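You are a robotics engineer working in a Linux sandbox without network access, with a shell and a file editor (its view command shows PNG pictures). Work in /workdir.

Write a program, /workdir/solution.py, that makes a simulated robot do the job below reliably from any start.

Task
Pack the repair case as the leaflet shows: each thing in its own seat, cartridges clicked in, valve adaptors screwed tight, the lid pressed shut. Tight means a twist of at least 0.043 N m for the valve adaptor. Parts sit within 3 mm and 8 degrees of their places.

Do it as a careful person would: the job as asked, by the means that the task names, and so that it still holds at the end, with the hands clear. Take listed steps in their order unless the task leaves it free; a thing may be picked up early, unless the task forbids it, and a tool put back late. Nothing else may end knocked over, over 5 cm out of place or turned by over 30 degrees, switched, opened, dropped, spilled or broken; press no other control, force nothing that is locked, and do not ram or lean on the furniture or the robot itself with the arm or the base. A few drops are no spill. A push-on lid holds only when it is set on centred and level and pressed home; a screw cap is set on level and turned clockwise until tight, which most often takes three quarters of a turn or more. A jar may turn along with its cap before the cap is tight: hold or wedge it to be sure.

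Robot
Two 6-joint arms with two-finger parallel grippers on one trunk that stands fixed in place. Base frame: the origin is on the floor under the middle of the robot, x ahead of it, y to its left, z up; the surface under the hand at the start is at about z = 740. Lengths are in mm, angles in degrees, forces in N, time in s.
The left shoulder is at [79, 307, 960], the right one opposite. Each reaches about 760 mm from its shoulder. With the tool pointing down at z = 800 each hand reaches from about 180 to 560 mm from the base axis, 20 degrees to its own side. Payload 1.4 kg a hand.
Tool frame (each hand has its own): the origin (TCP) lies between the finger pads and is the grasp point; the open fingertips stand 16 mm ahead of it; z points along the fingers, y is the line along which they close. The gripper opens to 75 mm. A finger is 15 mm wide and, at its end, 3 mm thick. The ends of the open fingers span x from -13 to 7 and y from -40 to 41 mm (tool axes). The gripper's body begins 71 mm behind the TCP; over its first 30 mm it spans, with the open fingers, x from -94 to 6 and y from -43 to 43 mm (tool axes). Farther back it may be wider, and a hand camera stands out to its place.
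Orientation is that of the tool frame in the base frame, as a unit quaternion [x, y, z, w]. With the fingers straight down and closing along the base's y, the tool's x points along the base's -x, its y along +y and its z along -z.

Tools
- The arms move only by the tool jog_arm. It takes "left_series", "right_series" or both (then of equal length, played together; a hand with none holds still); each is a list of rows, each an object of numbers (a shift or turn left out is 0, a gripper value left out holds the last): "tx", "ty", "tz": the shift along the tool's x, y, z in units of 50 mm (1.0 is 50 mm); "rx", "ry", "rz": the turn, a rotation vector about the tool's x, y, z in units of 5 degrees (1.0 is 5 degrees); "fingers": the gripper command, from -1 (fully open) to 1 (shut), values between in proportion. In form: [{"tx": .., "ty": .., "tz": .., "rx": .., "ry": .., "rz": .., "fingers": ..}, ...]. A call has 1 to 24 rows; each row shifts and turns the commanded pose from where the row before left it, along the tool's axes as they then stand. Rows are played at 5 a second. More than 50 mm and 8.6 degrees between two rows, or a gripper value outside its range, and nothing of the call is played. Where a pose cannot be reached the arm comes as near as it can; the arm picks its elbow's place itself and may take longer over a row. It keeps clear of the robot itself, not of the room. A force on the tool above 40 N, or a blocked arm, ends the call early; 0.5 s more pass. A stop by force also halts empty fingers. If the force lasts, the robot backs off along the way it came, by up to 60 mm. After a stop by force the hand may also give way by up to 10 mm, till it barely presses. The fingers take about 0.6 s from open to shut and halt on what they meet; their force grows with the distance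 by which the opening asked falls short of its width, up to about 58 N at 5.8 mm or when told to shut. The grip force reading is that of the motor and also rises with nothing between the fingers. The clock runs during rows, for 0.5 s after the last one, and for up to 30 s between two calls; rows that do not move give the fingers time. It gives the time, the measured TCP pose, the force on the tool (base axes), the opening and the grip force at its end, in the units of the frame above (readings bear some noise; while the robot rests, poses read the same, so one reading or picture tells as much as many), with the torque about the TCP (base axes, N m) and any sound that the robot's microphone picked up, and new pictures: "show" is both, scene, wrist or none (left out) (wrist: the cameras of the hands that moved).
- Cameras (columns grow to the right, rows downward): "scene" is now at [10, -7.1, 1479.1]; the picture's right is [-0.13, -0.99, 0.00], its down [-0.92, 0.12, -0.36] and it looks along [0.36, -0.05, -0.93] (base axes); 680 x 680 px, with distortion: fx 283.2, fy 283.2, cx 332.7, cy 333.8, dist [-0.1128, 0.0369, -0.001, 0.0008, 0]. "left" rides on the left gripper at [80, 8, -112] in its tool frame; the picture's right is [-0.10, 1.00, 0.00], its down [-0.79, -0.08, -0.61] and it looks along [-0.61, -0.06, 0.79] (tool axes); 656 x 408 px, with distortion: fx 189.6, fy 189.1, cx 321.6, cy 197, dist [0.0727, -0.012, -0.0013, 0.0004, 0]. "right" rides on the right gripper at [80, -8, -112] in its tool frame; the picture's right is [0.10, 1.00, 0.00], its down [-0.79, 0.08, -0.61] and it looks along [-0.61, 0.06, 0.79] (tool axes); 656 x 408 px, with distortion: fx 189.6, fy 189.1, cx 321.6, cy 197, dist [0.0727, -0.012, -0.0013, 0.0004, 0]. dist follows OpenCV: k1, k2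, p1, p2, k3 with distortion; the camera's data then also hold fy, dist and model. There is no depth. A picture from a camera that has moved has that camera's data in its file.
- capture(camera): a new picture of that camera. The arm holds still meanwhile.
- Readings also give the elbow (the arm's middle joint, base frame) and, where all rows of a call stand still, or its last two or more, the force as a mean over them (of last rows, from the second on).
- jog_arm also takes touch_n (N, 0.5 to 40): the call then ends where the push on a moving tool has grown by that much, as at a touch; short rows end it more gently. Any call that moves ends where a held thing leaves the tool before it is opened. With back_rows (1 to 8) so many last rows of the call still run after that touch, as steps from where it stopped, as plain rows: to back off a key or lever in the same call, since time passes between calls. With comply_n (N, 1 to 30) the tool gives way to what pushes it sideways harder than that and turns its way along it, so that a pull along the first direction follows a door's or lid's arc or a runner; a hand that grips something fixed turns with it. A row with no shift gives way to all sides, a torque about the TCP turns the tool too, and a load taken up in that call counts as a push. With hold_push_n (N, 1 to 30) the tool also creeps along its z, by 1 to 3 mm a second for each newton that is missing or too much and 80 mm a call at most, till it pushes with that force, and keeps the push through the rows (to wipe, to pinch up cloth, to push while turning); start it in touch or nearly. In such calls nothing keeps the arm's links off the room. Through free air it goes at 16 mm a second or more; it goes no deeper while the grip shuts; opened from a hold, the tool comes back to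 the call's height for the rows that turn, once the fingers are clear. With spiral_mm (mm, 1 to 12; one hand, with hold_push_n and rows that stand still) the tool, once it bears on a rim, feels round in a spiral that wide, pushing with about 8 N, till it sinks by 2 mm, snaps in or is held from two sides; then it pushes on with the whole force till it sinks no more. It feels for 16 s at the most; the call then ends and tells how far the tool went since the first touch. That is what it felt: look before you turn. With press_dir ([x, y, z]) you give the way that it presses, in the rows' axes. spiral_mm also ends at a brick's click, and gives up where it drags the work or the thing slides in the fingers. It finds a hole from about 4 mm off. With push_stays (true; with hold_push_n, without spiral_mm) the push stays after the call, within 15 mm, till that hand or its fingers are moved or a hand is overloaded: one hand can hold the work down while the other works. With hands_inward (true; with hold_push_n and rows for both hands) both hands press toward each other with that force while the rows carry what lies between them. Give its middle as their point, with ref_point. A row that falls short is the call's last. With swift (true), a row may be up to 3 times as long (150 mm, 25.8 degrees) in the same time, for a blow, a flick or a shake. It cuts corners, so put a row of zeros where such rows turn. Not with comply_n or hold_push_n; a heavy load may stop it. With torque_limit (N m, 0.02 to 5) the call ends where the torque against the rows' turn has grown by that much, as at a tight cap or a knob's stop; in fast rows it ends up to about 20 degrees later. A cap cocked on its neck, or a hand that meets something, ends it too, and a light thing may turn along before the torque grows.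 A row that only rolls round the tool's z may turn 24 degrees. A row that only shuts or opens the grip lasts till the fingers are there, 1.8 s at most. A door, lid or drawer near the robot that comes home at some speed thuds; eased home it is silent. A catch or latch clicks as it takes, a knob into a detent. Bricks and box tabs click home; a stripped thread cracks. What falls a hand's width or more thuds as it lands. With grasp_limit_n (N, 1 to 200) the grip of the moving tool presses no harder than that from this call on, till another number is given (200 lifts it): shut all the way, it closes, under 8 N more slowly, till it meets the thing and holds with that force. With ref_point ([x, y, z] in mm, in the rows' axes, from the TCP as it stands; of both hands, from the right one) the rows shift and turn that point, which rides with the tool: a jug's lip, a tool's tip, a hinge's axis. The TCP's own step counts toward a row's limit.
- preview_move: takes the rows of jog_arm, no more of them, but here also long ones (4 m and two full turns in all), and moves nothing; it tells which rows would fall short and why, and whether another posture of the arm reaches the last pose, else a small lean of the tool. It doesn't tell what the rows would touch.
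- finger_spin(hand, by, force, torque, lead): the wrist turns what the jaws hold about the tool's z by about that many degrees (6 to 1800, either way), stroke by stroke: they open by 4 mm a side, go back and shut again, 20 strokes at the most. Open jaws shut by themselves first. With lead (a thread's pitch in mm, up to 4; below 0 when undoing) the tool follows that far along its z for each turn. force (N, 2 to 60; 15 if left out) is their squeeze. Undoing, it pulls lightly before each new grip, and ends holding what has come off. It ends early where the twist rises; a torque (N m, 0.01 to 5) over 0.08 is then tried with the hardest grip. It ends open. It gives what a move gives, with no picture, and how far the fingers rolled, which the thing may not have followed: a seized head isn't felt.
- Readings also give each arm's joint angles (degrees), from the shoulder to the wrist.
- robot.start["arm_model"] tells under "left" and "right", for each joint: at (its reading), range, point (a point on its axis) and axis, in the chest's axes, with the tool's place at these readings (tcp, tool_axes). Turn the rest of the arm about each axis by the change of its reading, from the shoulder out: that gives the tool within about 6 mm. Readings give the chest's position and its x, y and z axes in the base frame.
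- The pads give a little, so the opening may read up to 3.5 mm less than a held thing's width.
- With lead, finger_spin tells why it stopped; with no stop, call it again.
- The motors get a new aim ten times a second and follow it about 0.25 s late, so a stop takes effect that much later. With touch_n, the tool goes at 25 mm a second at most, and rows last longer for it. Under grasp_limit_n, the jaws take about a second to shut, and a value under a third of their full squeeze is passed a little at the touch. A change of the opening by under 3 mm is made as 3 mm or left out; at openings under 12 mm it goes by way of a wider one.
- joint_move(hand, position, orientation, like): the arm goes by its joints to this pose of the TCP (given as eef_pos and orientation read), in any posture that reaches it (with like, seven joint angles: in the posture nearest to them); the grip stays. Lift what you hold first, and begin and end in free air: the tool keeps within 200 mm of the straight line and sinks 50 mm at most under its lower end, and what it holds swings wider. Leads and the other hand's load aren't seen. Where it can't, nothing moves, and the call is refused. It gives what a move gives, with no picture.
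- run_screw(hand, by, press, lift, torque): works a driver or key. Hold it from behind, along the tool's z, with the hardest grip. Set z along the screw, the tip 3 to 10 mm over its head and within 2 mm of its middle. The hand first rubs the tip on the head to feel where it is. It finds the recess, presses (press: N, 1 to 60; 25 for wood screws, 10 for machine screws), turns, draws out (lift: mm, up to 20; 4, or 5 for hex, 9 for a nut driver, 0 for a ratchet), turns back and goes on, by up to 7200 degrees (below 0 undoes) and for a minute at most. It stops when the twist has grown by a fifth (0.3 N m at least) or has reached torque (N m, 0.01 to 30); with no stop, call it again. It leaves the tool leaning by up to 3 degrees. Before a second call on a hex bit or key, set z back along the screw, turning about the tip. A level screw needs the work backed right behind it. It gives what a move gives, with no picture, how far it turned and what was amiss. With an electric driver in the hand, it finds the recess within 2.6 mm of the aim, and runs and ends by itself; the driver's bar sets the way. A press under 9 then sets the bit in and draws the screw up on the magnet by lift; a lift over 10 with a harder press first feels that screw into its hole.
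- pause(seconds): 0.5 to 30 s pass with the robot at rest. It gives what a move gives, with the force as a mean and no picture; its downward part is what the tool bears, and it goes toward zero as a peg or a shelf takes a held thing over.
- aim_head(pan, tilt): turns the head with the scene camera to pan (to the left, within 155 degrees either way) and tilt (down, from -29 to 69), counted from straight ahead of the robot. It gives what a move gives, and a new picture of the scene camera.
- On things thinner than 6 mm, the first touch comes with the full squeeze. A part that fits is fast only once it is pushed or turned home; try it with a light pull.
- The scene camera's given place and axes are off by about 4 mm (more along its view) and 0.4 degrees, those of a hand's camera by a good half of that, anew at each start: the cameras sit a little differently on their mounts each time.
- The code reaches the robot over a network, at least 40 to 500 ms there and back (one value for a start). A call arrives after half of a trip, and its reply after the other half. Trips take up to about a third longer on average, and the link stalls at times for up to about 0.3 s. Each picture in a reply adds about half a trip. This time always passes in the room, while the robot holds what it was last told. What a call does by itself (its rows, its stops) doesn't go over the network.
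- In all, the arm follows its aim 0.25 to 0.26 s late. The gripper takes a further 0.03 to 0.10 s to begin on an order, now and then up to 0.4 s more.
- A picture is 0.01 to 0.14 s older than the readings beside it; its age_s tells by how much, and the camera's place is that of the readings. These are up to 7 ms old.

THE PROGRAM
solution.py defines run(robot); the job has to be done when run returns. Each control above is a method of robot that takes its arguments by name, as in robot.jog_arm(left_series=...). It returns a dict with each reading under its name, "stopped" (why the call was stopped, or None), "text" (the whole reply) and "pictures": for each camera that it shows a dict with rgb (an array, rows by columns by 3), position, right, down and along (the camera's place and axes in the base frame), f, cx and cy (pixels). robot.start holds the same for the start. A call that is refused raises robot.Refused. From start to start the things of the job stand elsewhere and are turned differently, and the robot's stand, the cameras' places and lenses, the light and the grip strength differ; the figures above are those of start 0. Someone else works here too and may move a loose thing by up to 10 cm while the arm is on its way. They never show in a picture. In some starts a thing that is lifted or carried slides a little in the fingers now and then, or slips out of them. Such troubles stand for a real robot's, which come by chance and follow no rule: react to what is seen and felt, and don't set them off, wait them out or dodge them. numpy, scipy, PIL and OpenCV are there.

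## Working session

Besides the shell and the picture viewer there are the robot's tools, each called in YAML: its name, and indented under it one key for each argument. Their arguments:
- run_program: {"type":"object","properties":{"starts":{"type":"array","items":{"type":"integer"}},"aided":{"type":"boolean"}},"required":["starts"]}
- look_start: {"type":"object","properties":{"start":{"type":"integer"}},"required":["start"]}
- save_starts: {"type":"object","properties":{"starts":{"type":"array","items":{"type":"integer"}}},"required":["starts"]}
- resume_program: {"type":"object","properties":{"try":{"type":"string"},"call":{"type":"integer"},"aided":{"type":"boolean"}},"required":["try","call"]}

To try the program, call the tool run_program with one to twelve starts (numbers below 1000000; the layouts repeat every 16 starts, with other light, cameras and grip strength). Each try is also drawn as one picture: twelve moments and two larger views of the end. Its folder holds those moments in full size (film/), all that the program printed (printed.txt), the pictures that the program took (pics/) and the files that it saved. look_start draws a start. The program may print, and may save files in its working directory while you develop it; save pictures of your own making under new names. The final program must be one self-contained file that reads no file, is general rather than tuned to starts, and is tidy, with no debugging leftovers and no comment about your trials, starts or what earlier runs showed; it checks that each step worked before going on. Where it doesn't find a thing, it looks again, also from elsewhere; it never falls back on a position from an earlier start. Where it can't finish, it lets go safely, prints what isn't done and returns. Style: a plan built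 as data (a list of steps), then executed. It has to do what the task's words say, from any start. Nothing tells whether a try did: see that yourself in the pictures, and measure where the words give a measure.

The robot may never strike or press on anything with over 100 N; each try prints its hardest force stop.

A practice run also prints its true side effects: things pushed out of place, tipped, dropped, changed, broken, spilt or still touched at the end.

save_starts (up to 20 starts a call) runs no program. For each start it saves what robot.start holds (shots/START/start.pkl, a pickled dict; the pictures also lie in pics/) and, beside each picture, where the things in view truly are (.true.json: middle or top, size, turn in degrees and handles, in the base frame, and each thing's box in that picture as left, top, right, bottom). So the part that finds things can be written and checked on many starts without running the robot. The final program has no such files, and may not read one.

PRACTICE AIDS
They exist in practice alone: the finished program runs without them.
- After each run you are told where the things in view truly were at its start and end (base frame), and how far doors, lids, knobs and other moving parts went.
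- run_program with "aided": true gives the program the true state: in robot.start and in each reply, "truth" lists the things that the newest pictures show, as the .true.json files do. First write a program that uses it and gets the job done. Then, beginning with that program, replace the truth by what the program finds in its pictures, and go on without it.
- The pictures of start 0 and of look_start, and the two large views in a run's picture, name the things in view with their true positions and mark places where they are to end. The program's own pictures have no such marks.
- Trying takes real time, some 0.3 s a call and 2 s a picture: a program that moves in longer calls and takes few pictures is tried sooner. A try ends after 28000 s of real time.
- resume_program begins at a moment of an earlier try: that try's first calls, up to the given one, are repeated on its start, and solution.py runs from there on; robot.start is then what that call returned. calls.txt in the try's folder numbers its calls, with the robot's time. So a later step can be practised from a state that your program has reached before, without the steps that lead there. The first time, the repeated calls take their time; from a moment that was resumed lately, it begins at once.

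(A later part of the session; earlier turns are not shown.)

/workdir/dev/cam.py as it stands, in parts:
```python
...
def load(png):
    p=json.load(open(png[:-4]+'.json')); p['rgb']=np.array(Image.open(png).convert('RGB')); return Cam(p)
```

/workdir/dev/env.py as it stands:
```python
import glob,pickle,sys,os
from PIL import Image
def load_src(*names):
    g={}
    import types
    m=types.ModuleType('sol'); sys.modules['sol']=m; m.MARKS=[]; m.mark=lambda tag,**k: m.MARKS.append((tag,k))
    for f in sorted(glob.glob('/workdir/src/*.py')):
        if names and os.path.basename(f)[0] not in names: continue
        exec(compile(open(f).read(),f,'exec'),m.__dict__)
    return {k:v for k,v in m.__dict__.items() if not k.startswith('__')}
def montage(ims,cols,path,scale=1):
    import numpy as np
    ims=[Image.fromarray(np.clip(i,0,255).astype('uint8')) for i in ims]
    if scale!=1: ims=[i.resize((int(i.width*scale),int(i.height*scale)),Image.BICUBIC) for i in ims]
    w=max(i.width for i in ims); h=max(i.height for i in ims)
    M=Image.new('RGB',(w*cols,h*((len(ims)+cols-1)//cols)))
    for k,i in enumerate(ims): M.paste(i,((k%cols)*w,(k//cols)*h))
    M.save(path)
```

```bash
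cd /workdir/dev && python3 show.py ../runs/026_start5 bring 2>&1 | fold -w 220 | head -30; cat show.py | head -60; cat ../src/g_parts.py
```

```text
begin56 kind=bring the case near | goal56 change=-122 -66 -12.0 place=425 15.0 | plan56 kind=glue pot cost=9.6 side=right tilt=.0 | thing60 0.86 [2.4 .0 -.1 .0 -.0 -.0] | touch63 rise=.6 elbow=107 lean=.1 | thing64 0.80 
[.0 .2 -1.6 .0 -.0 .0] | shut65 opening=18.9 off=-.1 .2 tips=-.1 | plan73 kind=chalk cost=10.0 side=right tilt=.0 | thing77 0.92 [5.5 .3 3.2 .0 -.0 .0] | touch80 rise=-1.3 elbow=69 lean=.1 | thing81 0.91 [.2 -.5 .2 .0 .0
 .0] | shut82 opening=10.8 off=-1.7 1.0 tips=-.1 | plan89 kind=blue lever cost=10.5 side=left tilt=.0 | thing93 0.72 [-1.0 1.2 -3.1 -.0 .0 .3] | touch97 rise=4.1 elbow=108 lean=.8 | thing98 0.71 [-1.1 -1.5 1.1 -.0 .0 -.2
] | shut103 opening=15.2 off=-1.3 .5 tips=.3 | plan110 kind=inflator head cost=10.9 side=left tilt=.0 | thing113 0.84 [.1 1.2 -4.5 -.0 .0 -.0] | touch117 rise=3.7 elbow=54 lean=.6 | thing118 0.69 [-1.4 -1.6 -3.6 -.0 .0 .
0] | shut119 opening=19.3 off=.3 .7 tips=.2 | plan126 kind=spoke key cost=14.8 side=left tilt=23 | thing129 0.72 [-1.7 4.0 3.6 .0 .0 .0] | touch132 rise=-1.6 elbow=47 lean=23 | thing133 0.74 [-2.3 -1.0 -.0 .0 .0 -.0] | s
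hut139 opening=28 off=.2 2.4 tips=.1 | plan146 kind=valve adaptor cost=19.2 side=right tilt=45 | thing150 0.88 [-1.9 -1.3 -2.8 -.0 -.0 -175] | plan150 kind=valve adaptor cost=21 side=right tilt=30 | thing152 0.80 [2.6 4.
6 -4.4 .0 .0 177] | plan152 kind=valve adaptor cost=19.1 side=right tilt=45 | thing154 0.88 [-1.4 -3.3 -2.1 .0 -.0 -175] | plan154 kind=valve adaptor cost=21 side=right tilt=30 | thing156 0.80 [2.9 6.5 -4.5 .0 .0 175] | 
plan156 kind=valve adaptor cost=19.1 side=right tilt=45 | thing158 0.87 [-.3 -2.1 -2.4 -.0 -.0 -176] | plan158 kind=valve adaptor cost=21 side=right tilt=30 | thing160 0.79 [2.0 6.0 -5.2 .0 .0 177] | plan160 kind=valve a
daptor cost=19.1 side=right tilt=45 | thing162 0.88 [.4 -2.2 -3.2 -.0 -.0 -178] | trouble162 why=things stay in the way | follow167 score=.9 change=-.0 -.1 .0 .0 -.0 -.0 | goal167 change=-122 -66 -.0 place=425 15.0 | pla
n167 kind=valve adaptor cost=26 side=right tilt=45 | thing170 0.90 [-1.1 -2.2 -4.2 -.0 -.0 -179] | plan170 kind=valve adaptor cost=21 side=right tilt=30 | thing172 0.79 [2.8 8.0 -6.7 -.0 -.0 -179] | plan172 kind=valve ad
aptor cost=26 side=right tilt=45 | thing174 0.89 [-10.8 -20 .4 -.0 -.0 178] | plan174 kind=valve adaptor cost=20 side=right tilt=30 | thing176 0.80 [10.0 19.7 -4.5 -.0 -.0 -177] | plan176 kind=valve adaptor cost=26 side=
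right tilt=45 | thing178 0.90 [-10.5 -20 1.0 -.0 -.0 180] | plan178 kind=valve adaptor cost=21 side=right tilt=30 | thing180 0.79 [10.1 19.0 -5.6 -.0 -.0 179] | plan180 kind=valve adaptor cost=26 side=right tilt=45 | thi
ng182 0.89 [-11.3 -20 .6 -.0 -.0 177] | plan182 kind=valve adaptor cost=20 side=right tilt=30 | thing184 0.79 [10.4 20 -5.5 .0 -.0 -177] | plan184 kind=valve adaptor cost=26 side=right tilt=45 | thing186 0.89 [-10.6 -21 
.8 -.0 -.0 180] | plan186 kind=valve adaptor cost=21 side=right tilt=30 | thing188 0.79 [10.2 19.7 -4.2 .0 -.0 -180] | plan188 kind=valve adaptor cost=26 side=right tilt=45 | thing190 0.88 [-10.4 -19.2 .3 -.0 -.0 179] | 
plan190 kind=valve adaptor cost=20 side=right tilt=30 | thing192 0.79 [10.2 19.1 -5.0 .0 .0 -179] | trouble192 why=things stay in the way | follow196 score=.9 change=-.0 -.0 .0 .0 -.0 -.0 | goal196 change=-122 -66 -.0 pl
ace=425 15.0 | plan196 kind=valve adaptor cost=26 side=right tilt=45 | thing199 0.90 [-2.3 -1.1 -3.6 .0 -.0 -180] | plan199 kind=valve adaptor cost=27 side=right tilt=.0 | thing201 0.80 [6.4 9.1 -6.1 .0 -.0 -179] | plan2
01 kind=valve adaptor cost=26 side=right tilt=45 | thing203 0.88 [-11.8 -20 .4 -.0 .0 179] | plan203 kind=valve adaptor cost=27 side=right tilt=.0 | thing205 0.82 [11.6 21 -3.5 -.0 -.0 -177] | plan205 kind=valve adaptor 
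cost=26 side=right tilt=45 | thing207 0.89 [-11.1 -19.6 -.2 -.0 -.0 178] | plan207 kind=valve adaptor cost=27 side=right tilt=.0 | thing209 0.81 [12.2 21 -3.9 .0 -.0 -179] | plan209 kind=valve adaptor cost=26 side=right 
tilt=45 | thing211 0.87 [-.4 -.4 -4.4 .0 -.0 -179] | plan211 kind=valve adaptor cost=27 side=right tilt=.0 | thing213 0.79 [5.4 9.5 -5.4 -.0 .0 179] | plan213 kind=valve adaptor cost=26 side=right tilt=45 | thing215 0.86
 [-10.7 -19.2 -.3 .0 .0 -177] | plan215 kind=valve adaptor cost=27 side=right tilt=.0 | thing217 0.80 [11.1 21 -4.1 -.0 .0 178] | plan217 kind=valve adaptor cost=26 side=right tilt=45 | thing219 0.89 [-11.0 -19.6 .1 -.0 
-.0 179] | plan219 kind=valve adaptor cost=27 side=right tilt=.0 | thing221 0.79 [12.3 22 -4.0 .0 .0 -179] | trouble221 why=things stay in the way | follow225 score=.9 change=-.0 -.0 .0 .0 -.0 .0 | goal225 change=-122 -6
6 -.0 place=425 15.0 | plan225 kind=valve adaptor cost=26 side=right tilt=45 | thing228 0.90 [-3.0 -4.5 -2.7 -.0 -.0 -180] | plan228 kind=valve adaptor cost=28 side=right tilt=30 | thing230 0.79 [3.9 7.9 -5.7 -.0 -.0 -17
9] | plan230 kind=valve adaptor cost=26 side=right tilt=45 | thing232 0.88 [-10.6 -18.8 .1 -.0 -.0 177] | plan232 kind=valve adaptor cost=28 side=right tilt=30 | thing234 0.78 [9.9 19.6 -5.5 .0 .0 -176] | plan234 kind=va
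lve adaptor cost=26 side=right tilt=45 | thing236 0.88 [-10.0 -18.5 .0 -.0 -.0 179] | plan236 kind=valve adaptor cost=28 side=right tilt=30 | thing238 0.80 [9.8 18.6 -5.0 .0 -.0 -180] | plan238 kind=valve adaptor cost=26
 side=right tilt=45 | thing240 0.89 [-10.6 -21 1.0 -.0 -.0 177] | plan240 kind=valve adaptor cost=28 side=right tilt=30 | thing242 0.79 [9.9 20 -4.8 -.0 -.0 -177] | plan242 kind=valve adaptor cost=26 side=right tilt=45 |
 thing244 0.88 [-8.3 -17.7 -.8 .0 .0 -176] | plan244 kind=valve adaptor cost=28 side=right tilt=30 | thing246 0.79 [9.0 19.2 -5.5 .0 .0 177] | plan246 kind=valve adaptor cost=26 side=right tilt=45 | thing248 0.88 [-10.9 
-19.7 .5 -.0 -.0 176] | plan248 kind=valve adaptor cost=28 side=right tilt=30 | thing250 0.78 [10.5 19.3 -6.9 -.0 -.0 -176] | trouble250 why=things stay in the way | follow254 score=.9 change=-.0 -.0 .0 .0 -.0 -.0 | goal
254 change=-122 -66 -.0 place=425 15.0 | plan254 kind=valve adaptor cost=26 side=right tilt=45 | thing257 0.88 [-1.9 -2.2 -3.9 -.0 -.0 -179] | plan257 kind=valve adaptor cost=34 side=right tilt=.0 | thing259 0.81 [4.7 9.
3 -3.6 .0 -.0 -179] | plan259 kind=valve adaptor cost=26 side=right tilt=45 | thing261 0.89 [-10.9 -20 .3 -.0 -.0 177] | plan261 kind=valve adaptor cost=34 side=right tilt=.0 | thing263 0.81 [12.6 22 -4.5 .0 -.0 -179] | 
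from env import *
import numpy as np
np.set_printoptions(linewidth=220,suppress=True,precision=1)
globals().update(load_src('a'))
def f(b): return "None" if b is None else ' '.join(f'{x:.1f}'.replace('0.','.') if abs(x)<1 else f'{x:.1f}' if abs(x)<20 else f'{x:.0f}' for x in np.ravel(b))
def lines(d):
    for t,i,k in pickle.load(open(d+'/notes.pkl','rb')):
        if t in('find','lidview','seek','play','state') and '-f' not in sys.argv: continue
        if '-q' in sys.argv and (t in('over','thing','touch','load','shut') or t=='held' and k['likeness'][7]>max(.1,k['likeness'].max()-.12) or t=='case' and k['score']>.6): continue
        if t in('load','thing'): e=k['found']@inverse(k['guess']); c=k['guess'][:3,3]; s=f"{t}{i} {k['score']:.2f} [{f(np.r_[carry(e,c)-c,to_six(e)[3:]])}]"
        elif t=='done': s=f'done{i}'
        elif t=='held': L=k['likeness']; s=f"held{i} {L[7]:.2f}"+(f"/{L.max():.2f}@{L.argmax()-7}" if L.argmax()!=7 else '')
        elif t=='case':
            if k['score']>.7 and '-v' not in sys.argv: continue
            s=f"case{i} {k['score']:.2f} [{f(k['change'])}]"
        else: s=f"{t}{i} "+' '.join((f'{a}={b}' if isinstance(b,str) or isinstance(b,list) and a!='gaps' else a*bool(b) if isinstance(b,(bool,np.bool_)) else f'{a}={f(b)}') for a,b in k.items() if not(isinstance(b,np.ndarray) and b.ndim>1) and a not in('sways','side'if t!='plan' else '','kind' if t in('height','packed') else ''))
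        yield t,' '.join(s.split())
if __name__=='__main__':
    W=[w for w in sys.argv[2:] if w[0]!='-']; on=not W
    for t,s in lines(sys.argv[1]):
        if t=='begin': on=not W or any(w in s for w in W)
        if on: print(('\n' if t=='begin' else '')+s,end=' | ')
    print()
# ---------------------------------------------------------------- the things to pack

ALONG_X = turn_y(90)
ROUND = tuple(range(0, 360, 15))
LID_TOP, LEVER_TOP = 35.0, 7.0
LID_SHELL = box((-140.5, 140.5), (-83.5, 83.5), (0, LID_TOP), CASE_GREY, 20)


def lever_mesh(colour):
    def bar(*sections):
        return loft([(x, -7, 0, -half, half) for x, half in sections], colour).moved(ALONG_X)

    def ridge(start, end, half, top):
        return loft([(7, start, end, -half, half), (top - 1, start, end, -half, half),
                     (top, start + 0.8, end - 0.8, 0.8 - half, half - 0.8)], colour)

    hole = lathe([(4.7, 7, None), (3.3, 7, colour), (3.3, 0, np.multiply(colour, 0.45))], 12).moved(shift(-41.9))
    return joined([bar((-51.8, 5.8), (-49.2, 7.8), (-45.2, 7.8)), bar((-38.6, 7.8), (45.5, 7.8), (51.8, 4.7)), hole,
                   *(box((-45.2, -38.6), ys, (0, 7), colour) for ys in ((3.3, 7.8), (-7.8, -3.3))),
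                   ridge(-29, 29.7, 4.5, 11.7), ridge(45.2, 52, 4.8, 11.7)])


def turned(*outline):
    """A turned body that starts on its axis or at its bore."""
    return lathe([(*outline[0], None), *outline[1:]], sides=max(16, int(1.4 * max(row[0] for row in outline))))


def part_meshes():
    soot, slate, steel, white = (28, 29, 29), (50, 49, 49), (140, 140, 138), (200, 195, 190)
    brass, dull_brass, amber, rust = (190, 152, 70), (125, 100, 38), (150, 118, 32), (148, 74, 56)
    green, card = (48, 112, 58), (90, 65, 44)
    blocks = [box((x - 5.8, x + 5.8), (-4.6, 4.6), (5.5, 15), rust) for x in (-13.9, 0, 13.9)]
    return {
        "rim tape": turned((12, 0), (20.7, 0, soot), (20.7, 16, soot), (13, 16, slate), (12, 16, (165, 125, 92)), (12, 0, card)),
        "patch tin": turned((0, 0), (18.5, 0, steel), (18.5, 11, (120, 120, 120)), (19.2, 11, green), (19.2, 17, green), (0, 17, green)),
        "spoke key": turned((4.4, 0), (14.7, 0, steel), (14.7, 12, (105, 108, 106)), (4.4, 12, (150, 150, 150)), (4.4, 0, soot)),
        "brake pad": joined([box((-20.8, 20.8), (-5.3, 5.3), (0, 5.5), steel), *blocks]),
        "glue pot": turned((0, 0), (9.7, 0, amber), (9.7, 20, amber), (6.8, 21.6, amber), (6.8, 31, white), (0, 31, white)),
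        "chalk": turned((0, 0), (5.7, 0, white), (5.7, 30, white), (0, 30, white)),
        "inflator head": turned((0, 0), (8.5, 0, soot), (8.5, 14, (75, 20, 16)), (10, 14, soot), (10, 21.6, soot), (5, 21.6, slate),
                                (5, 30, (95, 74, 22)), (0, 30, brass)),
        "lamp cell": turned((0, 0), (5.7, 0, soot), (5.7, 19.5, soot), (5.7, 28.5, dull_brass), (1.9, 28.5, brass), (1.9, 30, white),
                            (0, 30, white)),
        "cartridge": turned((0, -44), (5.5, -42.5, steel), (9.3, -38.5, steel), (10.7, -33, steel), (10.7, -23, steel),
                            (10.7, 9.7, (165, 82, 28)), (10.7, 16, steel), (9, 23, steel), (4, 30, steel), (4, 44, steel),
                            (0, 44, steel)).moved(shift(z=11) @ ALONG_X),
        "valve adaptor": turned((0, 6), (3, 6, soot), (3, 0, (60, 45, 15)), (7.1, 0, dull_brass), (7.1, 11, (160, 128, 50)),
                                (3.4, 11, (160, 128, 50)), (3.4, 20, (160, 128, 50)), (0, 20, brass)),
        "lid": joined([box((-45.4, 45.4), (-7, 7), (15.7, 22.4), BLACK),
                       *(box(xs, (-6.6, 6.6), (0, 15.7), BLACK) for xs in ((-45.4, -34.7), (34.7, 45.4)))]).moved(shift(z=LID_TOP)),
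        "green lever": lever_mesh((45, 112, 62)), "yellow lever": lever_mesh((180, 140, 40)), "blue lever": lever_mesh((55, 85, 155)),
    }


@dataclass(eq=False)
class Kind:
    """A sort of thing. Its frame has the origin in the middle of its underside and x along its length.

    The fingertips end `tips` over its underside, and it sinks by `rim` into its seat. `spins` are the turns
    that leave it the same, and `holds` the places along it, each with a turn, where the fingers may take it. A long
    thing enters its seat with a `lean`, lengthwise and crosswise, and with its low corner a `margin` away from the walls.
    """
    name: str
    width: float
    tips: float
    rim: float
    seats: list
    spins: tuple = ROUND
    holds: tuple = ((0, 0),)
    grip: float = 40.0
    topples: bool = False
    ribbed: bool = False
    ledge: float = 0.0
    weight: float = 0.0
    lean: tuple = (0, 0)
    margin: float = 0.0
    clear: tuple = ()

    def __post_init__(self):
        self.mesh = MESHES[self.name]
        self.bulk = joined([self.mesh, *self.clear])
        self.outline = np.unique(self.bulk.corners().round(1), axis=0)
        self.underside = self.outline[self.outline[:, 2] < self.outline[:, 2].min() + 0.5]
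        self.centre = (self.mesh.corners().min(0) + self.mesh.corners().max(0)) / 2
        self.middle = (self.outline.min(0) + self.outline.max(0)) / 2
        self.size, self.span = np.ptp(self.outline, axis=0), np.ptp(self.mesh.corners(), axis=0).max()

    def width_for(self, grasp):
        """How wide it is between the fingers of tool poses in its own frame."""
        return np.where((np.abs(grasp[..., 0, 1]) > 0.7) & (self.spins != ROUND), self.size[0], self.width)

    def rests(self):
        """The ways it can rest on the bench."""
        return [np.eye(4)] + [shift(-self.centre[2], 0, self.size[0] / 2 + 0.2) @ ALONG_X] * self.topples


def seats_at(places, z=FLOOR, yaw=0):
    return [shift(x, y, z) @ turn_z(yaw) for x, y in places]


def both_ways(*places):
    return tuple(itertools.product(places, (0, 180)))


MESHES = part_meshes()
KINDS = {kind.name: kind for kind in (
    *(Kind(f"{colour} lever", 16, 9.5, 4.1, seats_at([seat]), (0,), both_ways(0, -10, 10, -20, 20),
           ribbed=True, lean=(2.5, 14), margin=2)
      for colour, seat in zip(("green", "yellow", "blue"), LEVER_SEATS)),
    Kind("cartridge", 22, 4.5, 14, seats_at([(42.1, y) for y in CLIP_YS], 7.6), (0,), ((-2.5, 0), (2.5, 180)), 60),
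    Kind("spoke key", 30, 4, 13.8, seats_at([KEY_SEAT])),
    Kind("patch tin", 39, 7, 4.5, seats_at([TIN_SEAT])),
    Kind("rim tape", 42, 5, 9.6, seats_at([TAPE_SEAT]), grip=10),
    Kind("brake pad", 11, 6.5, 4.5, seats_at(PAD_SEATS, yaw=90), (0, 180), ((0, 0), (-13, 0), (13, 0), (0, 90)),
         lean=(5, 15), margin=2),
    Kind("valve adaptor", 15, 3.5, 3.4, seats_at(STUDS, 14.1), topples=True),
    Kind("lamp cell", 12, 12, 9, seats_at(CELL_SEATS), topples=True),
    Kind("inflator head", 21, 10.5, 7.1, seats_at([HEAD_SEAT]), topples=True),
    Kind("chalk", 12, 12, 9, seats_at([CHALK_SEAT]), grip=30, topples=True),
    Kind("glue pot", 20, 10, 7, seats_at([GLUE_SEAT]), grip=30, topples=True),
    Kind("lid", 14, LID_TOP + 0.5, WALL_TOP - FLOOR, seats_at([(0, 0)]), (0, 180), grip=60,
         ledge=LID_TOP, weight=2.2, lean=(2.2, 7), margin=4.5, clear=(LID_SHELL,)),
)}
ADAPTOR, CARTRIDGE, LID = KINDS["valve adaptor"], KINDS["cartridge"], KINDS["lid"]
NECK = CARTRIDGE.mesh.only(CARTRIDGE.mesh.quads[..., 0].min(1) > 33)


@dataclass(eq=False)
class Thing:
    """One of the things. Once it is packed, `seat` is its pose in the case; `turns` counts how far it has been screwed on.
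    It is `astray` when it lies loose in the case."""
    kind: Kind
    pose: np.ndarray
    seat: np.ndarray = None
    turns: float = 0.0
    astray: bool = False

    @property
    def mesh(self):
        return self.kind.mesh.moved(self.pose)

    @property
    def bulk(self):
        return self.kind.bulk.moved(self.pose)

    @property
    def centre(self):
        return carry(self.pose, self.kind.centre)

    @property
    def lying(self):
        return lean_of(self.pose) > 45

    @property
    def round(self):
        """Whether a turn on the bench leaves it the same."""
        return self.kind.spins == ROUND and not self.lying

    def headings(self, step):
        return [0] if self.round else range(0, 180 if len(self.kind.spins) == 2 else 360, step)

    def turned(self, angle):
        return Thing(self.kind, pose(self.centre) @ turn_z(angle) @ pose(-self.centre) @ self.pose)
```

```bash
cd /workdir/dev && cat ov.py | head -40; python3 ov.py ../runs/026_start5 150 152 154 156 2>&1 | tail -3; ls ../runs/026_start5 | head -20; grep -n "adaptor" ../shots/5/pics/*scene.true.json | head; python3 - <<'E'
import json,glob
for f in glob.glob('../shots/5/pics/*scene*.true.json'):
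    d=json.load(open(f)); 
    for t in (d if isinstance(d,list) else d.get('things',[])):
        if 'adapt' in str(t): print(t)
E
```

```text
from env import *
import numpy as np, cv2
np.set_printoptions(linewidth=220,suppress=True,precision=1)
globals().update(load_src())
_C={}
def load_run(d):
    if d not in _C: _C.clear(); _C[d]=(pickle.load(open(d+'/log.pkl','rb')),pickle.load(open(d+'/notes.pkl','rb')))
    return _C[d]
def unpack(d): return {**d,'rgb':cv2.imdecode(np.frombuffer(d['rgb'],np.uint8),1)[...,::-1]} if isinstance(d['rgb'],bytes) else d
def pic_at(log,i,side):
    for j in range(i,-1,-1):
        r=log[j][2]
        if isinstance(r,dict) and side in r.get('pictures',{}): return Picture(unpack(r['pictures'][side])),r
def outline(img,P,mesh,col,Z,lo):
    Q=object.__new__(Picture); vars(Q).update(vars(P)); Q.matrix=P.matrix.copy(); Q.matrix[:2]*=Z; Q.matrix[:2,2]+=(Z-1)/2-np.array(lo)*Z; Q.height,Q.width=img.shape[:2]
    d=draw(Q,mesh.moved(inverse(P.camera)),2,1)
    if d is None: return
    g=(d.colour.sum(2)/3+200*d.cover).astype(np.float32); e=(np.abs(cv2.Sobel(g,-1,1,0,ksize=1))+np.abs(cv2.Sobel(g,-1,0,1,ksize=1)))>22
    e=e&(d.cover>0.5)
    img[d.window][e]=0.4*img[d.window][e]+0.6*np.array(col)
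def tile(P,centre,meshes,half=55,Z=3,text='',gamma=0.75):
    c=P.pixels(carry(inverse(P.camera),centre)); lo=np.clip(np.rint(c-half).astype(int),0,[P.width-2*half,P.height-2*half])
    img=cv2.resize(P.rgb[lo[1]:lo[1]+2*half,lo[0]:lo[0]+2*half],None,fx=Z,fy=Z,interpolation=cv2.INTER_CUBIC); img=255*(np.clip(img,0,255)/255)**gamma
    for m,col in meshes: outline(img,P,m,col,Z,lo)
    img=np.clip(img,0,255).astype(np.uint8); cv2.putText(img,text,(3,13),0,0.45,(255,255,0),1); return img
def tiles(d,ids,case=False,half=55,Z=3,raw=False):
    log,notes=load_run(d); out=[]
    for t,i,k in notes:
        if i in ids and 'camera' in k:
            P,r=pic_at(log,i,k['side']); P.camera=k['camera']; K=KINDS[k['kind']]
            ms=[(K.mesh.moved(k['found']),(255,0,255))]+([(CASE_MESH.moved(k['case']),(0,255,255))] if case and 'case' in k else [])
            c=carry(k['found'],K.centre)
            if raw: out.append(tile(P,c,[],half,Z,f"{t}{i}"))
            out.append(tile(P,c,ms,half,Z,f"{t}{i} {k['score']:.2f}"))
    return out
if __name__=='__main__':
    a=sys.argv; ids=[int(x) for x in a[2:] if x.isdigit()]
    montage(tiles(a[1],ids,'case' in a,raw='raw' in a),4,'/workdir/v/ov.png')
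calls.txt
film
film.png
log.pkl
notes.pkl
pics
printed.txt
solution.py
1:{"time_s": 0.0, "things": [{"name": "repair case", "centre": [490.0, -100.0, 751.0], "size": [288.0, 174.0, 22.0], "yaw": -90.0, "tilt": 0, "foot_top_z": [740.0, 762.0], "box": [288, 303, 417, 378]}, {"name": "tyre lever", "centre": [375.0, 189.0, 746.0], "size": [104.0, 16.0, 13.0], "yaw": -134.0, "tilt": 0, "foot_top_z": [740.0, 753.0], "box": [210, 380, 246, 412]}, {"name": "tyre lever", "centre": [590.0, 406.0, 746.0], "size": [104.0, 16.0, 13.0], "yaw": -98.0, "tilt": 0, "foot_top_z": [740.0, 753.0], "box": [128, 323, 142, 330]}, {"name": "tyre lever", "centre": [648.0, 231.0, 746.0], "size": [104.0, 16.0, 13.0], "yaw": -42.0, "tilt": 0, "foot_top_z": [740.0, 753.0], "box": [217, 287, 232, 304]}, {"name": "rim tape", "centre": [543.0, 223.0, 748.0], "size": [42.0, 42.0, 16.0], "yaw": 16.0, "tilt": 0, "foot_top_z": [740.0, 756.0], "box": [216, 326, 226, 343]}, {"name": "patch tin", "centre": [377.0, 312.0, 749.0], "size": [39.0, 39.0, 17.0], "yaw": -61.0, "tilt": 0, "foot_top_z": [740.0, 757.0], "box": [163, 390, 183, 409]}, {"name": "round spoke key", "centre": [583.0, 120.0, 746.0], "size": [30.0, 30.0, 12.0], "yaw": -132.0, "tilt": 0, "foot_top_z": [740.0, 752.0], "box": [252, 311, 264, 323]}, {"name": "brake pad", "centre": [737.0, 235.0, 747.0], "size": [11.0, 42.0, 15.0], "yaw": -1.0, "tilt": 0, "foot_top_z": [740.0, 755.0], "box": [209, 272, 226, 280]}, {"name": "brake pad", "centre": [478.0, 379.0, 747.0], "size": [11.0, 42.0, 15.0], "yaw": 45.0, "tilt": 0, "foot_top_z": [740.0, 755.0]}, {"name": "glue pot", "centre": [356.0, -95.0, 755.0], "size": [20.0, 20.0, 31.0], "yaw": -115.0, "tilt": 0, "foot_top_z": [740.0, 771.0], "box": [352, 383, 361, 395]}, {"name": "marking chalk", "centre":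 [327.0, 96.0, 755.0], "size": [12.0, 12.0, 30.0], "yaw": -172.0, "tilt": 0, "foot_top_z": [740.0, 770.0], "box": [265, 406, 273, 415]}, {"name": "inflator head", "centre": [513.0, 111.0, 755.0], "size": [21.0, 21.0, 30.0], "yaw": 108.0, "tilt": 0, "foot_top_z": [740.0, 770.0], "box": [256, 333, 266, 345]}, {"name": "lamp cell", "centre": [422.0, 257.0, 755.0], "size": [12.0, 12.0, 30.0], "yaw": 159.0, "tilt": 0, "foot_top_z": [740.0, 770.0], "box": [193, 373, 203, 383]}, {"name": "gas cartridge", "centre": [507.0, -290.0, 751.0], "size": [88.0, 22.0, 22.0], "yaw": 178.0, "tilt": 0, "foot_top_z": [740.0, 762.0], "box": [417, 309, 431, 341]}, {"name": "gas cartridge", "centre": [390.0, -538.0, 751.0], "size": [88.0, 22.0, 22.0], "yaw": 72.0, "tilt": 0, "foot_top_z": [740.0, 762.0], "box": [518, 348, 555, 362]}, {"name": "valve adaptor", "centre": [353.0, -199.0, 747.0], "size": [15.0, 15.0, 20.0], "yaw": -31.0, "tilt": 90, "foot_top_z": [740.0, 755.0], "box": [397, 381, 406, 389]}]}
{'name': 'valve adaptor', 'centre': [353.0, -199.0, 747.0], 'size': [15.0, 15.0, 20.0], 'yaw': -31.0, 'tilt': 90, 'foot_top_z': [740.0, 755.0], 'box': [397, 381, 406, 389]}
```

View /workdir/dev/v/ov.png

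```text
The path /workdir/dev/v/ov.png does not exist. Please provide a valid path.
```

```bash
cd /workdir/dev && python3 ov.py ../runs/026_start5 150 152 174 176 raw 2>&1 | tail -3; cat ../src/g_search.py ../src/e_match.py
```

```text
# ---------------------------------------------------------------- finding things in a picture

STRANGE = 1.35
LIKELY, SURE = 0.76, 0.88
COARSE = 4


def contrast(rgb):
    """How colours differ from the bench's, with hue counting more than brightness."""
    return (np.sqrt(np.maximum(rgb, 0), dtype=np.float32) - np.sqrt(BENCH_COLOUR)) @ (TONES * np.float32([[1], [2], [2]])).T


def evened(picture):
    """The contrast of a picture against the bench, with uneven light taken out."""
    rgb = cv2.GaussianBlur(picture.rgb, (0, 0), 0.5)
    hue = norm(contrast(rgb * BENCH_COLOUR.sum() / (rgb.sum(2, keepdims=True) + 1)))
    bare = (hue < 1.4) & (rgb[..., 1] > 45)
    for sigma in (40, 14, 9):
        ground = smoothed(rgb, (bare & ~picture.hidden).astype(np.float32) + 1e-4 * (hue < 1.4), sigma)
        result = contrast(rgb * BENCH_COLOUR / np.maximum(ground, 0.4 * BENCH_COLOUR))
        bare = grown((norm(result) > 1.5).astype(np.uint8), 1) == 0
    return result


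def unshaded(image, places):
    """A contrast image without the shadow that runs along the robot's deck."""
    strips = np.where(np.abs(places[..., 1]) < 440, places[..., 0] // 3, -1)
    for strip in range(40, 72):
        values = image[strips == strip]
        if len(values) > 30 and norm(np.median(values[:, 1:], axis=0)) < 1.2:
            image[strips == strip] -= np.median(values, axis=0)
    return image


def from_above(picture, image, z=BENCH_Z):
    """An image as a coarse map of the bench, and which of the map's places are within the picture."""
    rows, columns = np.mgrid[:MAP_SHAPE[0]:COARSE, :MAP_SHAPE[1]:COARSE]
    places = np.stack([columns + MAP_CORNER[0], rows + MAP_CORNER[1], np.full(rows.shape, z)], -1)
    return sample(image, picture.pixels(carry(inverse(picture.camera), places))), picture.frames(places)


def find_case(picture, paint):
    """The pose of the case: of the grey oblongs with bench round them, the one that its drawing fits best."""
    colours, shown = from_above(picture, picture.rgb, BENCH_Z + FLOOR)
    hue = (colours[..., 1:].mean(2) - colours[..., 0]) / (colours.mean(2) + 10)
    grey = np.where(shown, np.clip(1 - np.abs(hue) / 0.13, -1, 1) * np.clip(colours.mean(2) / 90, 0, 1), 0).astype(np.float32)
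    grey[shown & (colours.min(2) > 170)] = -0.3
    around = np.mgrid[:1, -184:185:COARSE, -184:185:COARSE][::-1, 0].transpose(1, 2, 0)
    candidates = []
    for yaw in range(0, 180, 4):
        outside = (np.abs(carry(turn_z(-yaw), around)[..., :2]) - CASE_HALF).max(2)
        fit = cv2.filter2D(grey, -1, ((outside < 0) - 2.0 * (outside > 4) * (outside < 24)).astype(np.float32))
        _, best, _, place = cv2.minMaxLoc(fit)
        candidates.append((best, yaw, MAP_CORNER + np.multiply(place, COARSE)))
    _, yaw, place = max(candidates, key=lambda candidate: candidate[0])
    found = max((match(picture, paint, picture.view_of(shift(*place, BENCH_Z) @ turn_z(yaw + flip)),
                       [15, 15, 0.1, 0.05, 0.05, 6], (2.5, 1.6, 1.0, 0.7)) for flip in (0, 180)), key=lambda each: each.score)
    return picture.camera @ found.view if found.score > 0.5 else None


def filled(picture, mesh):
    """The share of a mesh's drawing where the picture does not have the bench's hue."""
    drawing = draw(picture, mesh.moved(inverse(picture.camera)))
    if drawing is None:
        return 0.5
    red, green, _ = np.moveaxis(picture.rgb[drawing.window], -1, 0)
    cover = drawing.cover * ~picture.hidden[drawing.window]
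    return 1 - ((cover * np.clip((green - red) / (green + 10) / 0.23, 0, 1)).sum() + 2) / (cover.sum() + 4)


def looks_of(kind):
    """The ways a kind may look: steel shines or not, and the tin's label points anywhere."""
    if kind.name == "patch tin":
        label = box((-17, 17), (-5, 5), (17, 19), (205, 210, 195))
        return [joined([kind.mesh, label.moved(turn_z(yaw))]) for yaw in range(0, 180, 30)]
    return [kind.mesh.polished(gain) for gain in {"spoke key": (0.7, 1, 1.45), "cartridge": (0.7, 1.2)}.get(kind.name, (1,))]


@dataclass
class Find:
    """A guess at what a patch of a picture shows: how much of its contrast that explains, and how alike the two are."""
    thing: Thing
    look: Mesh
    gain: float = 0.0
    likeness: float = 0.0


class Search:
    """Explains the patches of a picture that differ from the bench by things, the plainest first."""
    ground, level = BENCH_COLOUR, BENCH_Z

    def __init__(self, picture, known, beyond=False):
        places = picture.at_height(picture.grid(), BENCH_Z)[:, :2].reshape(picture.height, picture.width, 2)
        self.picture, self.contrast = picture.without(known, 1), unshaded(evened(picture), places)
        deck = picture.without([DECK.moved(shift(-6))]).hidden & ~picture.hidden
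        strange, shown = from_above(picture, norm(self.contrast) * ~self.picture.hidden + 9 * deck)
        strange = ((strange > STRANGE) | ~shown).astype(np.uint8)
        lumps, cores = (cv2.morphologyEx(strange, cv2.MORPH_OPEN, disc(radius)) for radius in (3, 10))
        labels = cv2.connectedComponents(lumps)[1]
        self.bulky = grown((np.isin(labels, labels[cores > 0]) * lumps), 1) > 0
        labels = cv2.connectedComponents(np.uint8(~self.bulky), connectivity=4)[1]
        self.top = (labels == np.bincount(labels[~self.bulky], minlength=1).argmax()) & ~(self.bulky | beyond)
        whole_top = cv2.morphologyEx(np.uint8(self.top), cv2.MORPH_CLOSE, disc(8)) & ~(beyond | (cores > 0))
        self.on_top = sample(np.pad(whole_top, 1).astype(np.float32), (places - MAP_CORNER) / COARSE + 1) > 0.5

    def patches(self):
        """The pixels of each patch that is not explained yet."""
        strong = (norm(self.contrast) > STRANGE) & self.on_top & ~self.picture.hidden
        count, labels, boxes, _ = cv2.connectedComponentsWithStats(grown(strong.astype(np.uint8), 1))
        for label in range(1, count):
            left, top, width, height = boxes[label, :4]
            window = np.s_[top:top + height, left:left + width]
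            pixels = np.argwhere((labels[window] == label) & strong[window])[:, ::-1] + [left, top]
            if len(pixels) > 7:
                yield pixels

    def fit(self, thing, look, reach):
        """Draw a thing, and slide the drawing by up to `reach` pixels to where it explains most."""
        picture = self.picture
        drawing = draw(picture, look.moved(picture.view_of(thing.pose)), 3, 2)
        if drawing is None or drawing.cover.sum() < 4:
            return Find(thing, look)
        want = contrast(cv2.GaussianBlur(drawing.colour + (1 - drawing.cover[..., None]) * self.ground, (0, 0), 0.9))
        want -= contrast(self.ground)
        rows, columns = (np.arange(span.start - reach, span.stop + reach) for span in drawing.window)
        inside = ((rows >= 0) & (rows < picture.height))[:, None] & (columns >= 0) & (columns < picture.width)
        area = np.ix_(np.clip(rows, 0, picture.height - 1), np.clip(columns, 0, picture.width - 1))
        visible = ~picture.hidden[area] & inside
        real, weight = self.contrast[area] * visible[..., None], (visible & self.on_top[area]).astype(np.float32)
        overlap = cv2.matchTemplate(real * weight[..., None], want, cv2.TM_CCORR)
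        energy = cv2.matchTemplate(weight, (want ** 2).sum(2), cv2.TM_CCORR)
        energy = np.maximum(energy, 0.6 * (want ** 2).sum())
        scale = np.clip(overlap / energy, 0.7, 1.2)
        _, gain, _, (column, row) = cv2.minMaxLoc(scale * (2 * overlap - scale * energy))
        near = real[row:row + want.shape[0], column:column + want.shape[1]][grown(drawing.cover, 2) > 0]
        pixel = picture.pixels(carry(inverse(picture.camera), thing.centre)) + [column - reach, row - reach]
        moved = pose(picture.at_height(pixel, thing.centre[2])[0] - thing.centre) @ thing.pose
        return Find(Thing(thing.kind, moved), look, gain, overlap[row, column] / math.sqrt(energy[row, column] * (near ** 2).sum() + 1e-6))

    def best_fit(self, kind, pixels):
        """The way a kind has to lie to explain a patch best."""
        def best(thing, turns, looks, reach):
            return max((self.fit(thing.turned(turn), look, reach) for turn in turns for look in looks), key=lambda find: find.gain)

        finds = []
        for rest in kind.rests():
            centre = carry(rest, kind.centre)
            thing = Thing(kind, pose(self.picture.at_height(np.median(pixels, 0), self.level + centre[2])[0] - centre) @ rest)
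            find = best(thing, thing.headings(15 if kind.size[0] > 60 else 30), looks_of(kind), 2 + int(np.ptp(pixels, axis=0).max() / 2))
            for turns in [(0,)] if thing.round else [(0, -7, 7, 180), (0, -3, 3)]:
                find = best(find.thing, turns, [find.look], 3)
            finds.append(find)
        return max(finds, key=lambda find: find.gain)

    def pass_over(self, things):
        """Blank out known things where they show, which may be a little off where they are thought."""
        shown = [self.fit(thing, thing.kind.mesh, 10).thing for thing in things if self.picture.frames(thing.centre, -20)]
        self.picture = self.picture.without([thing.mesh for thing in shown], 4)
        return self

    def right_way_round(self, thing):
        """A long thing as it is or end for end, whichever fits the picture better."""
        return max(thing, thing.turned(180), key=lambda way: measured(
            self.picture, way.kind.mesh, way.pose, [4, 4, 0.1, 0.05, 0.05, 4], (1.6, 1.0, 0.7))[1])

    def things(self, wanted, middle=(0, 0), radius=np.inf):
        """Find as many as show of a list of kinds, at the patches that come within a radius of a place."""
        wanted, fits, found = list(wanted), {}, []
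        while True:
            choices = []
            for pixels, kind in itertools.product(self.patches(), dict.fromkeys(wanted)):
                key, places = (pixels.tobytes(), kind), self.picture.at_height(pixels[::1 + len(pixels) // 100], BENCH_Z + 8)[:, :2]
                if key not in fits and norm(places - middle[:2]).min() < radius:
                    if 0.3 * kind.span < np.ptp(places, axis=0).max() < 300:
                        fits[key] = self.best_fit(kind, pixels)
                if key in fits and fits[key].likeness > LIKELY:
                    choices.append(((fits[key].likeness > SURE, fits[key].gain * fits[key].likeness ** 2), key))
            if not choices:
                return found
            find = fits.pop(max(choices, key=lambda choice: choice[0])[1])
            mark("find", kind=find.thing.kind.name, likeness=find.likeness, place=find.thing.centre)
            find.thing = self.right_way_round(find.thing) if len(find.thing.kind.spins) == 1 else find.thing
            found.append(find)
            wanted.remove(find.thing.kind)
            self.picture = self.picture.without([find.thing.mesh])
            fits = {key: other for key, other in fits.items() if norm(other.thing.centre - find.thing.centre) > 70}


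class CaseSearch(Search):
    """Explains what differs in the case from a backdrop that shows it with the packed things."""
    ground, level = np.float32(CASE_GREY), BENCH_Z + 10

    def __init__(self, picture, backdrop, case):
        places = carry(inverse(case), picture.at_height(picture.grid(), self.level))[:, :2]
        self.picture, self.on_top = picture, (np.abs(places) < np.add(CASE_HALF, 12)).all(1).reshape(picture.hidden.shape)
        weight = np.float32(self.on_top & ~picture.hidden)
        light = (smoothed(picture.rgb, weight, 30).sum(2) + 1) / (smoothed(backdrop, weight, 30).sum(2) + 1)
        self.contrast = contrast(picture.rgb / light[..., None]) - contrast(cv2.GaussianBlur(backdrop, (0, 0), 0.8))

    def stray(self, kind):
        """The likeliest way for a thing to lie loose in the case."""
        pixels = np.argwhere(self.on_top)[:, ::-1]
        tiles = np.unique(pixels // 70, axis=0, return_inverse=True)[1].ravel()
        find = max((self.best_fit(kind, pixels[tiles == tile]) for tile in np.unique(tiles)), key=lambda find: find.gain * find.likeness ** 2)
        find.thing.astray = True
        return find


# ---------------------------------------------------------------- matching drawings to pictures

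TONES = np.array([[0.33, 0.34, 0.33], [0.6, -0.6, 0], [0.3, 0.3, -0.6]], np.float32)


def band(rgb, weight, blur):
    """The detail of an image at one scale, as brightness and two colour differences, with shade taken out."""
    fine, wide = (smoothed(rgb, weight, sigma) @ TONES.T for sigma in (blur, 2.5 * blur + 2))
    return (fine - wide) / (np.maximum(wide[..., :1], 0) + 14)


@dataclass
class Match:
    view: np.ndarray
    score: float = 0.0
    count: int = 0
    information: np.ndarray = field(default_factory=lambda: np.zeros((6, 6)))


def compare(picture, paint, view, blur):
    """The drawn and the real detail round a thing, or None where too little of it shows."""
    drawing = paint(picture, view, int(8 + 4 * blur))
    if drawing is None or min(drawing.cover.shape) < 8:
        return None
    weight = (~picture.hidden[drawing.window]).astype(np.float32)
    want = band(cv2.GaussianBlur(drawing.colour, (0, 0), 0.8), weight, blur)
    glare = np.asarray(drawing.glare)[..., None]
    real = band(np.where(glare, drawing.colour, picture.rgb[drawing.window]), weight, blur)
    usable = (grown(1 - weight, 1 + int(blur)) == 0) & (grown(drawing.cover, 1 + int(blur)) > 0)
    return (drawing, want, real, usable) if usable.sum() > 25 else None


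def slide(picture, paint, view, blur, reach):
    """Turn the line of sight by up to `reach` pixels, to where the drawing fits the picture best."""
    found = compare(picture, paint, view, blur)
    if found is None:
        return view
    drawing, want, _, usable = found
    visible = (~picture.hidden).astype(np.float32)
    whole = band(picture.rgb, visible, blur) * visible[..., None]
    rows, columns = drawing.window
    area = cv2.copyMakeBorder(whole, *[reach] * 4, cv2.BORDER_CONSTANT)
    area = area[rows.start:rows.stop + 2 * reach, columns.start:columns.stop + 2 * reach]
    overlap = cv2.matchTemplate(area, want * usable[..., None], cv2.TM_CCORR)
    energy = cv2.matchTemplate((area ** 2).sum(2), usable.astype(np.float32), cv2.TM_CCORR)
    best = np.array(cv2.minMaxLoc(overlap / np.sqrt(energy + 0.3 * (want[usable] ** 2).sum()))[3]) - reach
    middle = np.argwhere(usable).mean(0)[::-1] + [columns.start, rows.start]
    before, after = (ray / norm(ray) for ray in picture.rays([middle, middle + best]))
    return pose(turn=cv2.Rodrigues(np.cross(before, after))[0]) @ view


def match(picture, paint, view, spread, blurs, anchor=None):
    """Move a thing's pose in the camera's frame till its drawing lies on the picture.

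    `spread` holds how far it may stray from `anchor` in each of its own six freedoms.
    """
    anchor = view if anchor is None else anchor
    prior = np.diag(1 / np.asarray(spread, float) ** 2)
    nudges = [from_six(0.01 * unit) for unit in np.eye(6)]
    result = Match(view)
    for blur in blurs:
        found = compare(picture, paint, view, blur)
        if found is None:
            return Match(view)
        drawing, want, real, usable = found
        slope = np.stack(np.gradient(want, axis=(1, 0)), -1)
        strength = np.sqrt((slope ** 2).sum((2, 3)))
        depth = np.where(drawing.depth > 0, drawing.depth, grown(drawing.depth, 4))
        chosen = np.argwhere(usable & (depth > 0) & (strength > 0.12 * np.percentile(strength[usable], 95)))
        if len(chosen) < 20:
            return Match(view)
        stride = 1 + len(chosen) // 9000
        rows, columns = chosen[::stride].T
        corner = np.array([drawing.window[1].start, drawing.window[0].start])
        points = carry(inverse(view), picture.rays(np.stack([columns, rows], 1) + corner) * depth[rows, columns, None])
        here = picture.pixels(carry(view, points))
        motion = np.stack([picture.pixels(carry(view @ nudge, points)) - here for nudge in nudges], -1) / 0.01
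        jacobian = slope[rows, columns] @ motion
        wanted = want[rows, columns]
        weight = np.ones((len(rows), 1))
        for _ in range(8):
            got = sample(real, picture.pixels(carry(view, points)) - corner)
            gain = math.sqrt((weight * got ** 2).sum() / (weight * wanted ** 2).sum() + 1e-9)
            error = got / gain - wanted
            size = (error ** 2).sum(1, keepdims=True)
            noise = np.median(size) + 1e-5
            weight = 1 / (1 + size / (4 * noise))
            weighted = (jacobian * weight[..., None]).reshape(-1, 6) * stride / (noise * (6 + 8 * blur ** 2))
            information = weighted.T @ jacobian.reshape(-1, 6)
            pull = weighted.T @ error.ravel() + prior @ to_six(inverse(anchor) @ view)
            view = view @ from_six(-np.linalg.solve(information + prior, pull))
        score = (got * wanted).sum() / math.sqrt((got ** 2).sum() * (wanted ** 2).sum() + 1e-9)
        result = Match(view, float(score), len(chosen), information)
    return result


def measured(picture, mesh, guess, spread, blurs, axes=None, reach=0, backdrop=None):
    """The pose of a mesh that is near a guess, and how well it fits. `spread` counts along `axes`, from its middle."""
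    corners = mesh.corners()
    middle = pose(carry(guess, (corners.min(0) + corners.max(0)) / 2), axes)
    paint = painter(mesh.moved(inverse(middle) @ guess), backdrop)
    anchor = picture.view_of(middle)
    found = match(picture, paint, slide(picture, paint, anchor, blurs[0], reach) if reach else anchor, spread, blurs, anchor)
    return picture.camera @ found.view @ inverse(middle) @ guess, found.score


def creases(picture):
    """Where the picture changes from row to row, whatever the colours on either side."""
    detail = band(picture.rgb, np.ones(picture.hidden.shape, np.float32), 0.7)
    strength = cv2.GaussianBlur(norm(np.gradient(detail, axis=0)), (5, 1), 1.2)
    strength = strength / (strength + 0.03)
    return strength - cv2.GaussianBlur(strength, (1, 11), 0, sigmaY=2)


class Imprint:
    """How a held thing looked to the hand's camera, to tell later whether it has shifted in the fingers."""

    def __init__(self, picture, mesh):
        drawing = draw(picture, mesh.moved(inverse(picture.camera)), fine=1)
        area = np.zeros_like(picture.hidden)
        area[drawing.window] = grown(drawing.cover, 2) > 0
        area[:8], area[-8:] = False, False
        self.rows, self.columns = np.nonzero(area & ~picture.hidden)
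        self.values = creases(picture)[self.rows, self.columns]

    def likeness(self, picture):
        """How well it fits a picture when it is shifted by -7 to 7 rows."""
        values = creases(picture)[self.rows + np.arange(-7, 8)[:, None], self.columns]
        return values @ self.values / (norm(values) * norm(self.values) + 1e-9)

    def fits(self, picture, leeway):
        likeness = self.likeness(picture)
        return likeness[7 - leeway:8 + leeway].max() > max(0.1, likeness.max() - 0.12)
```

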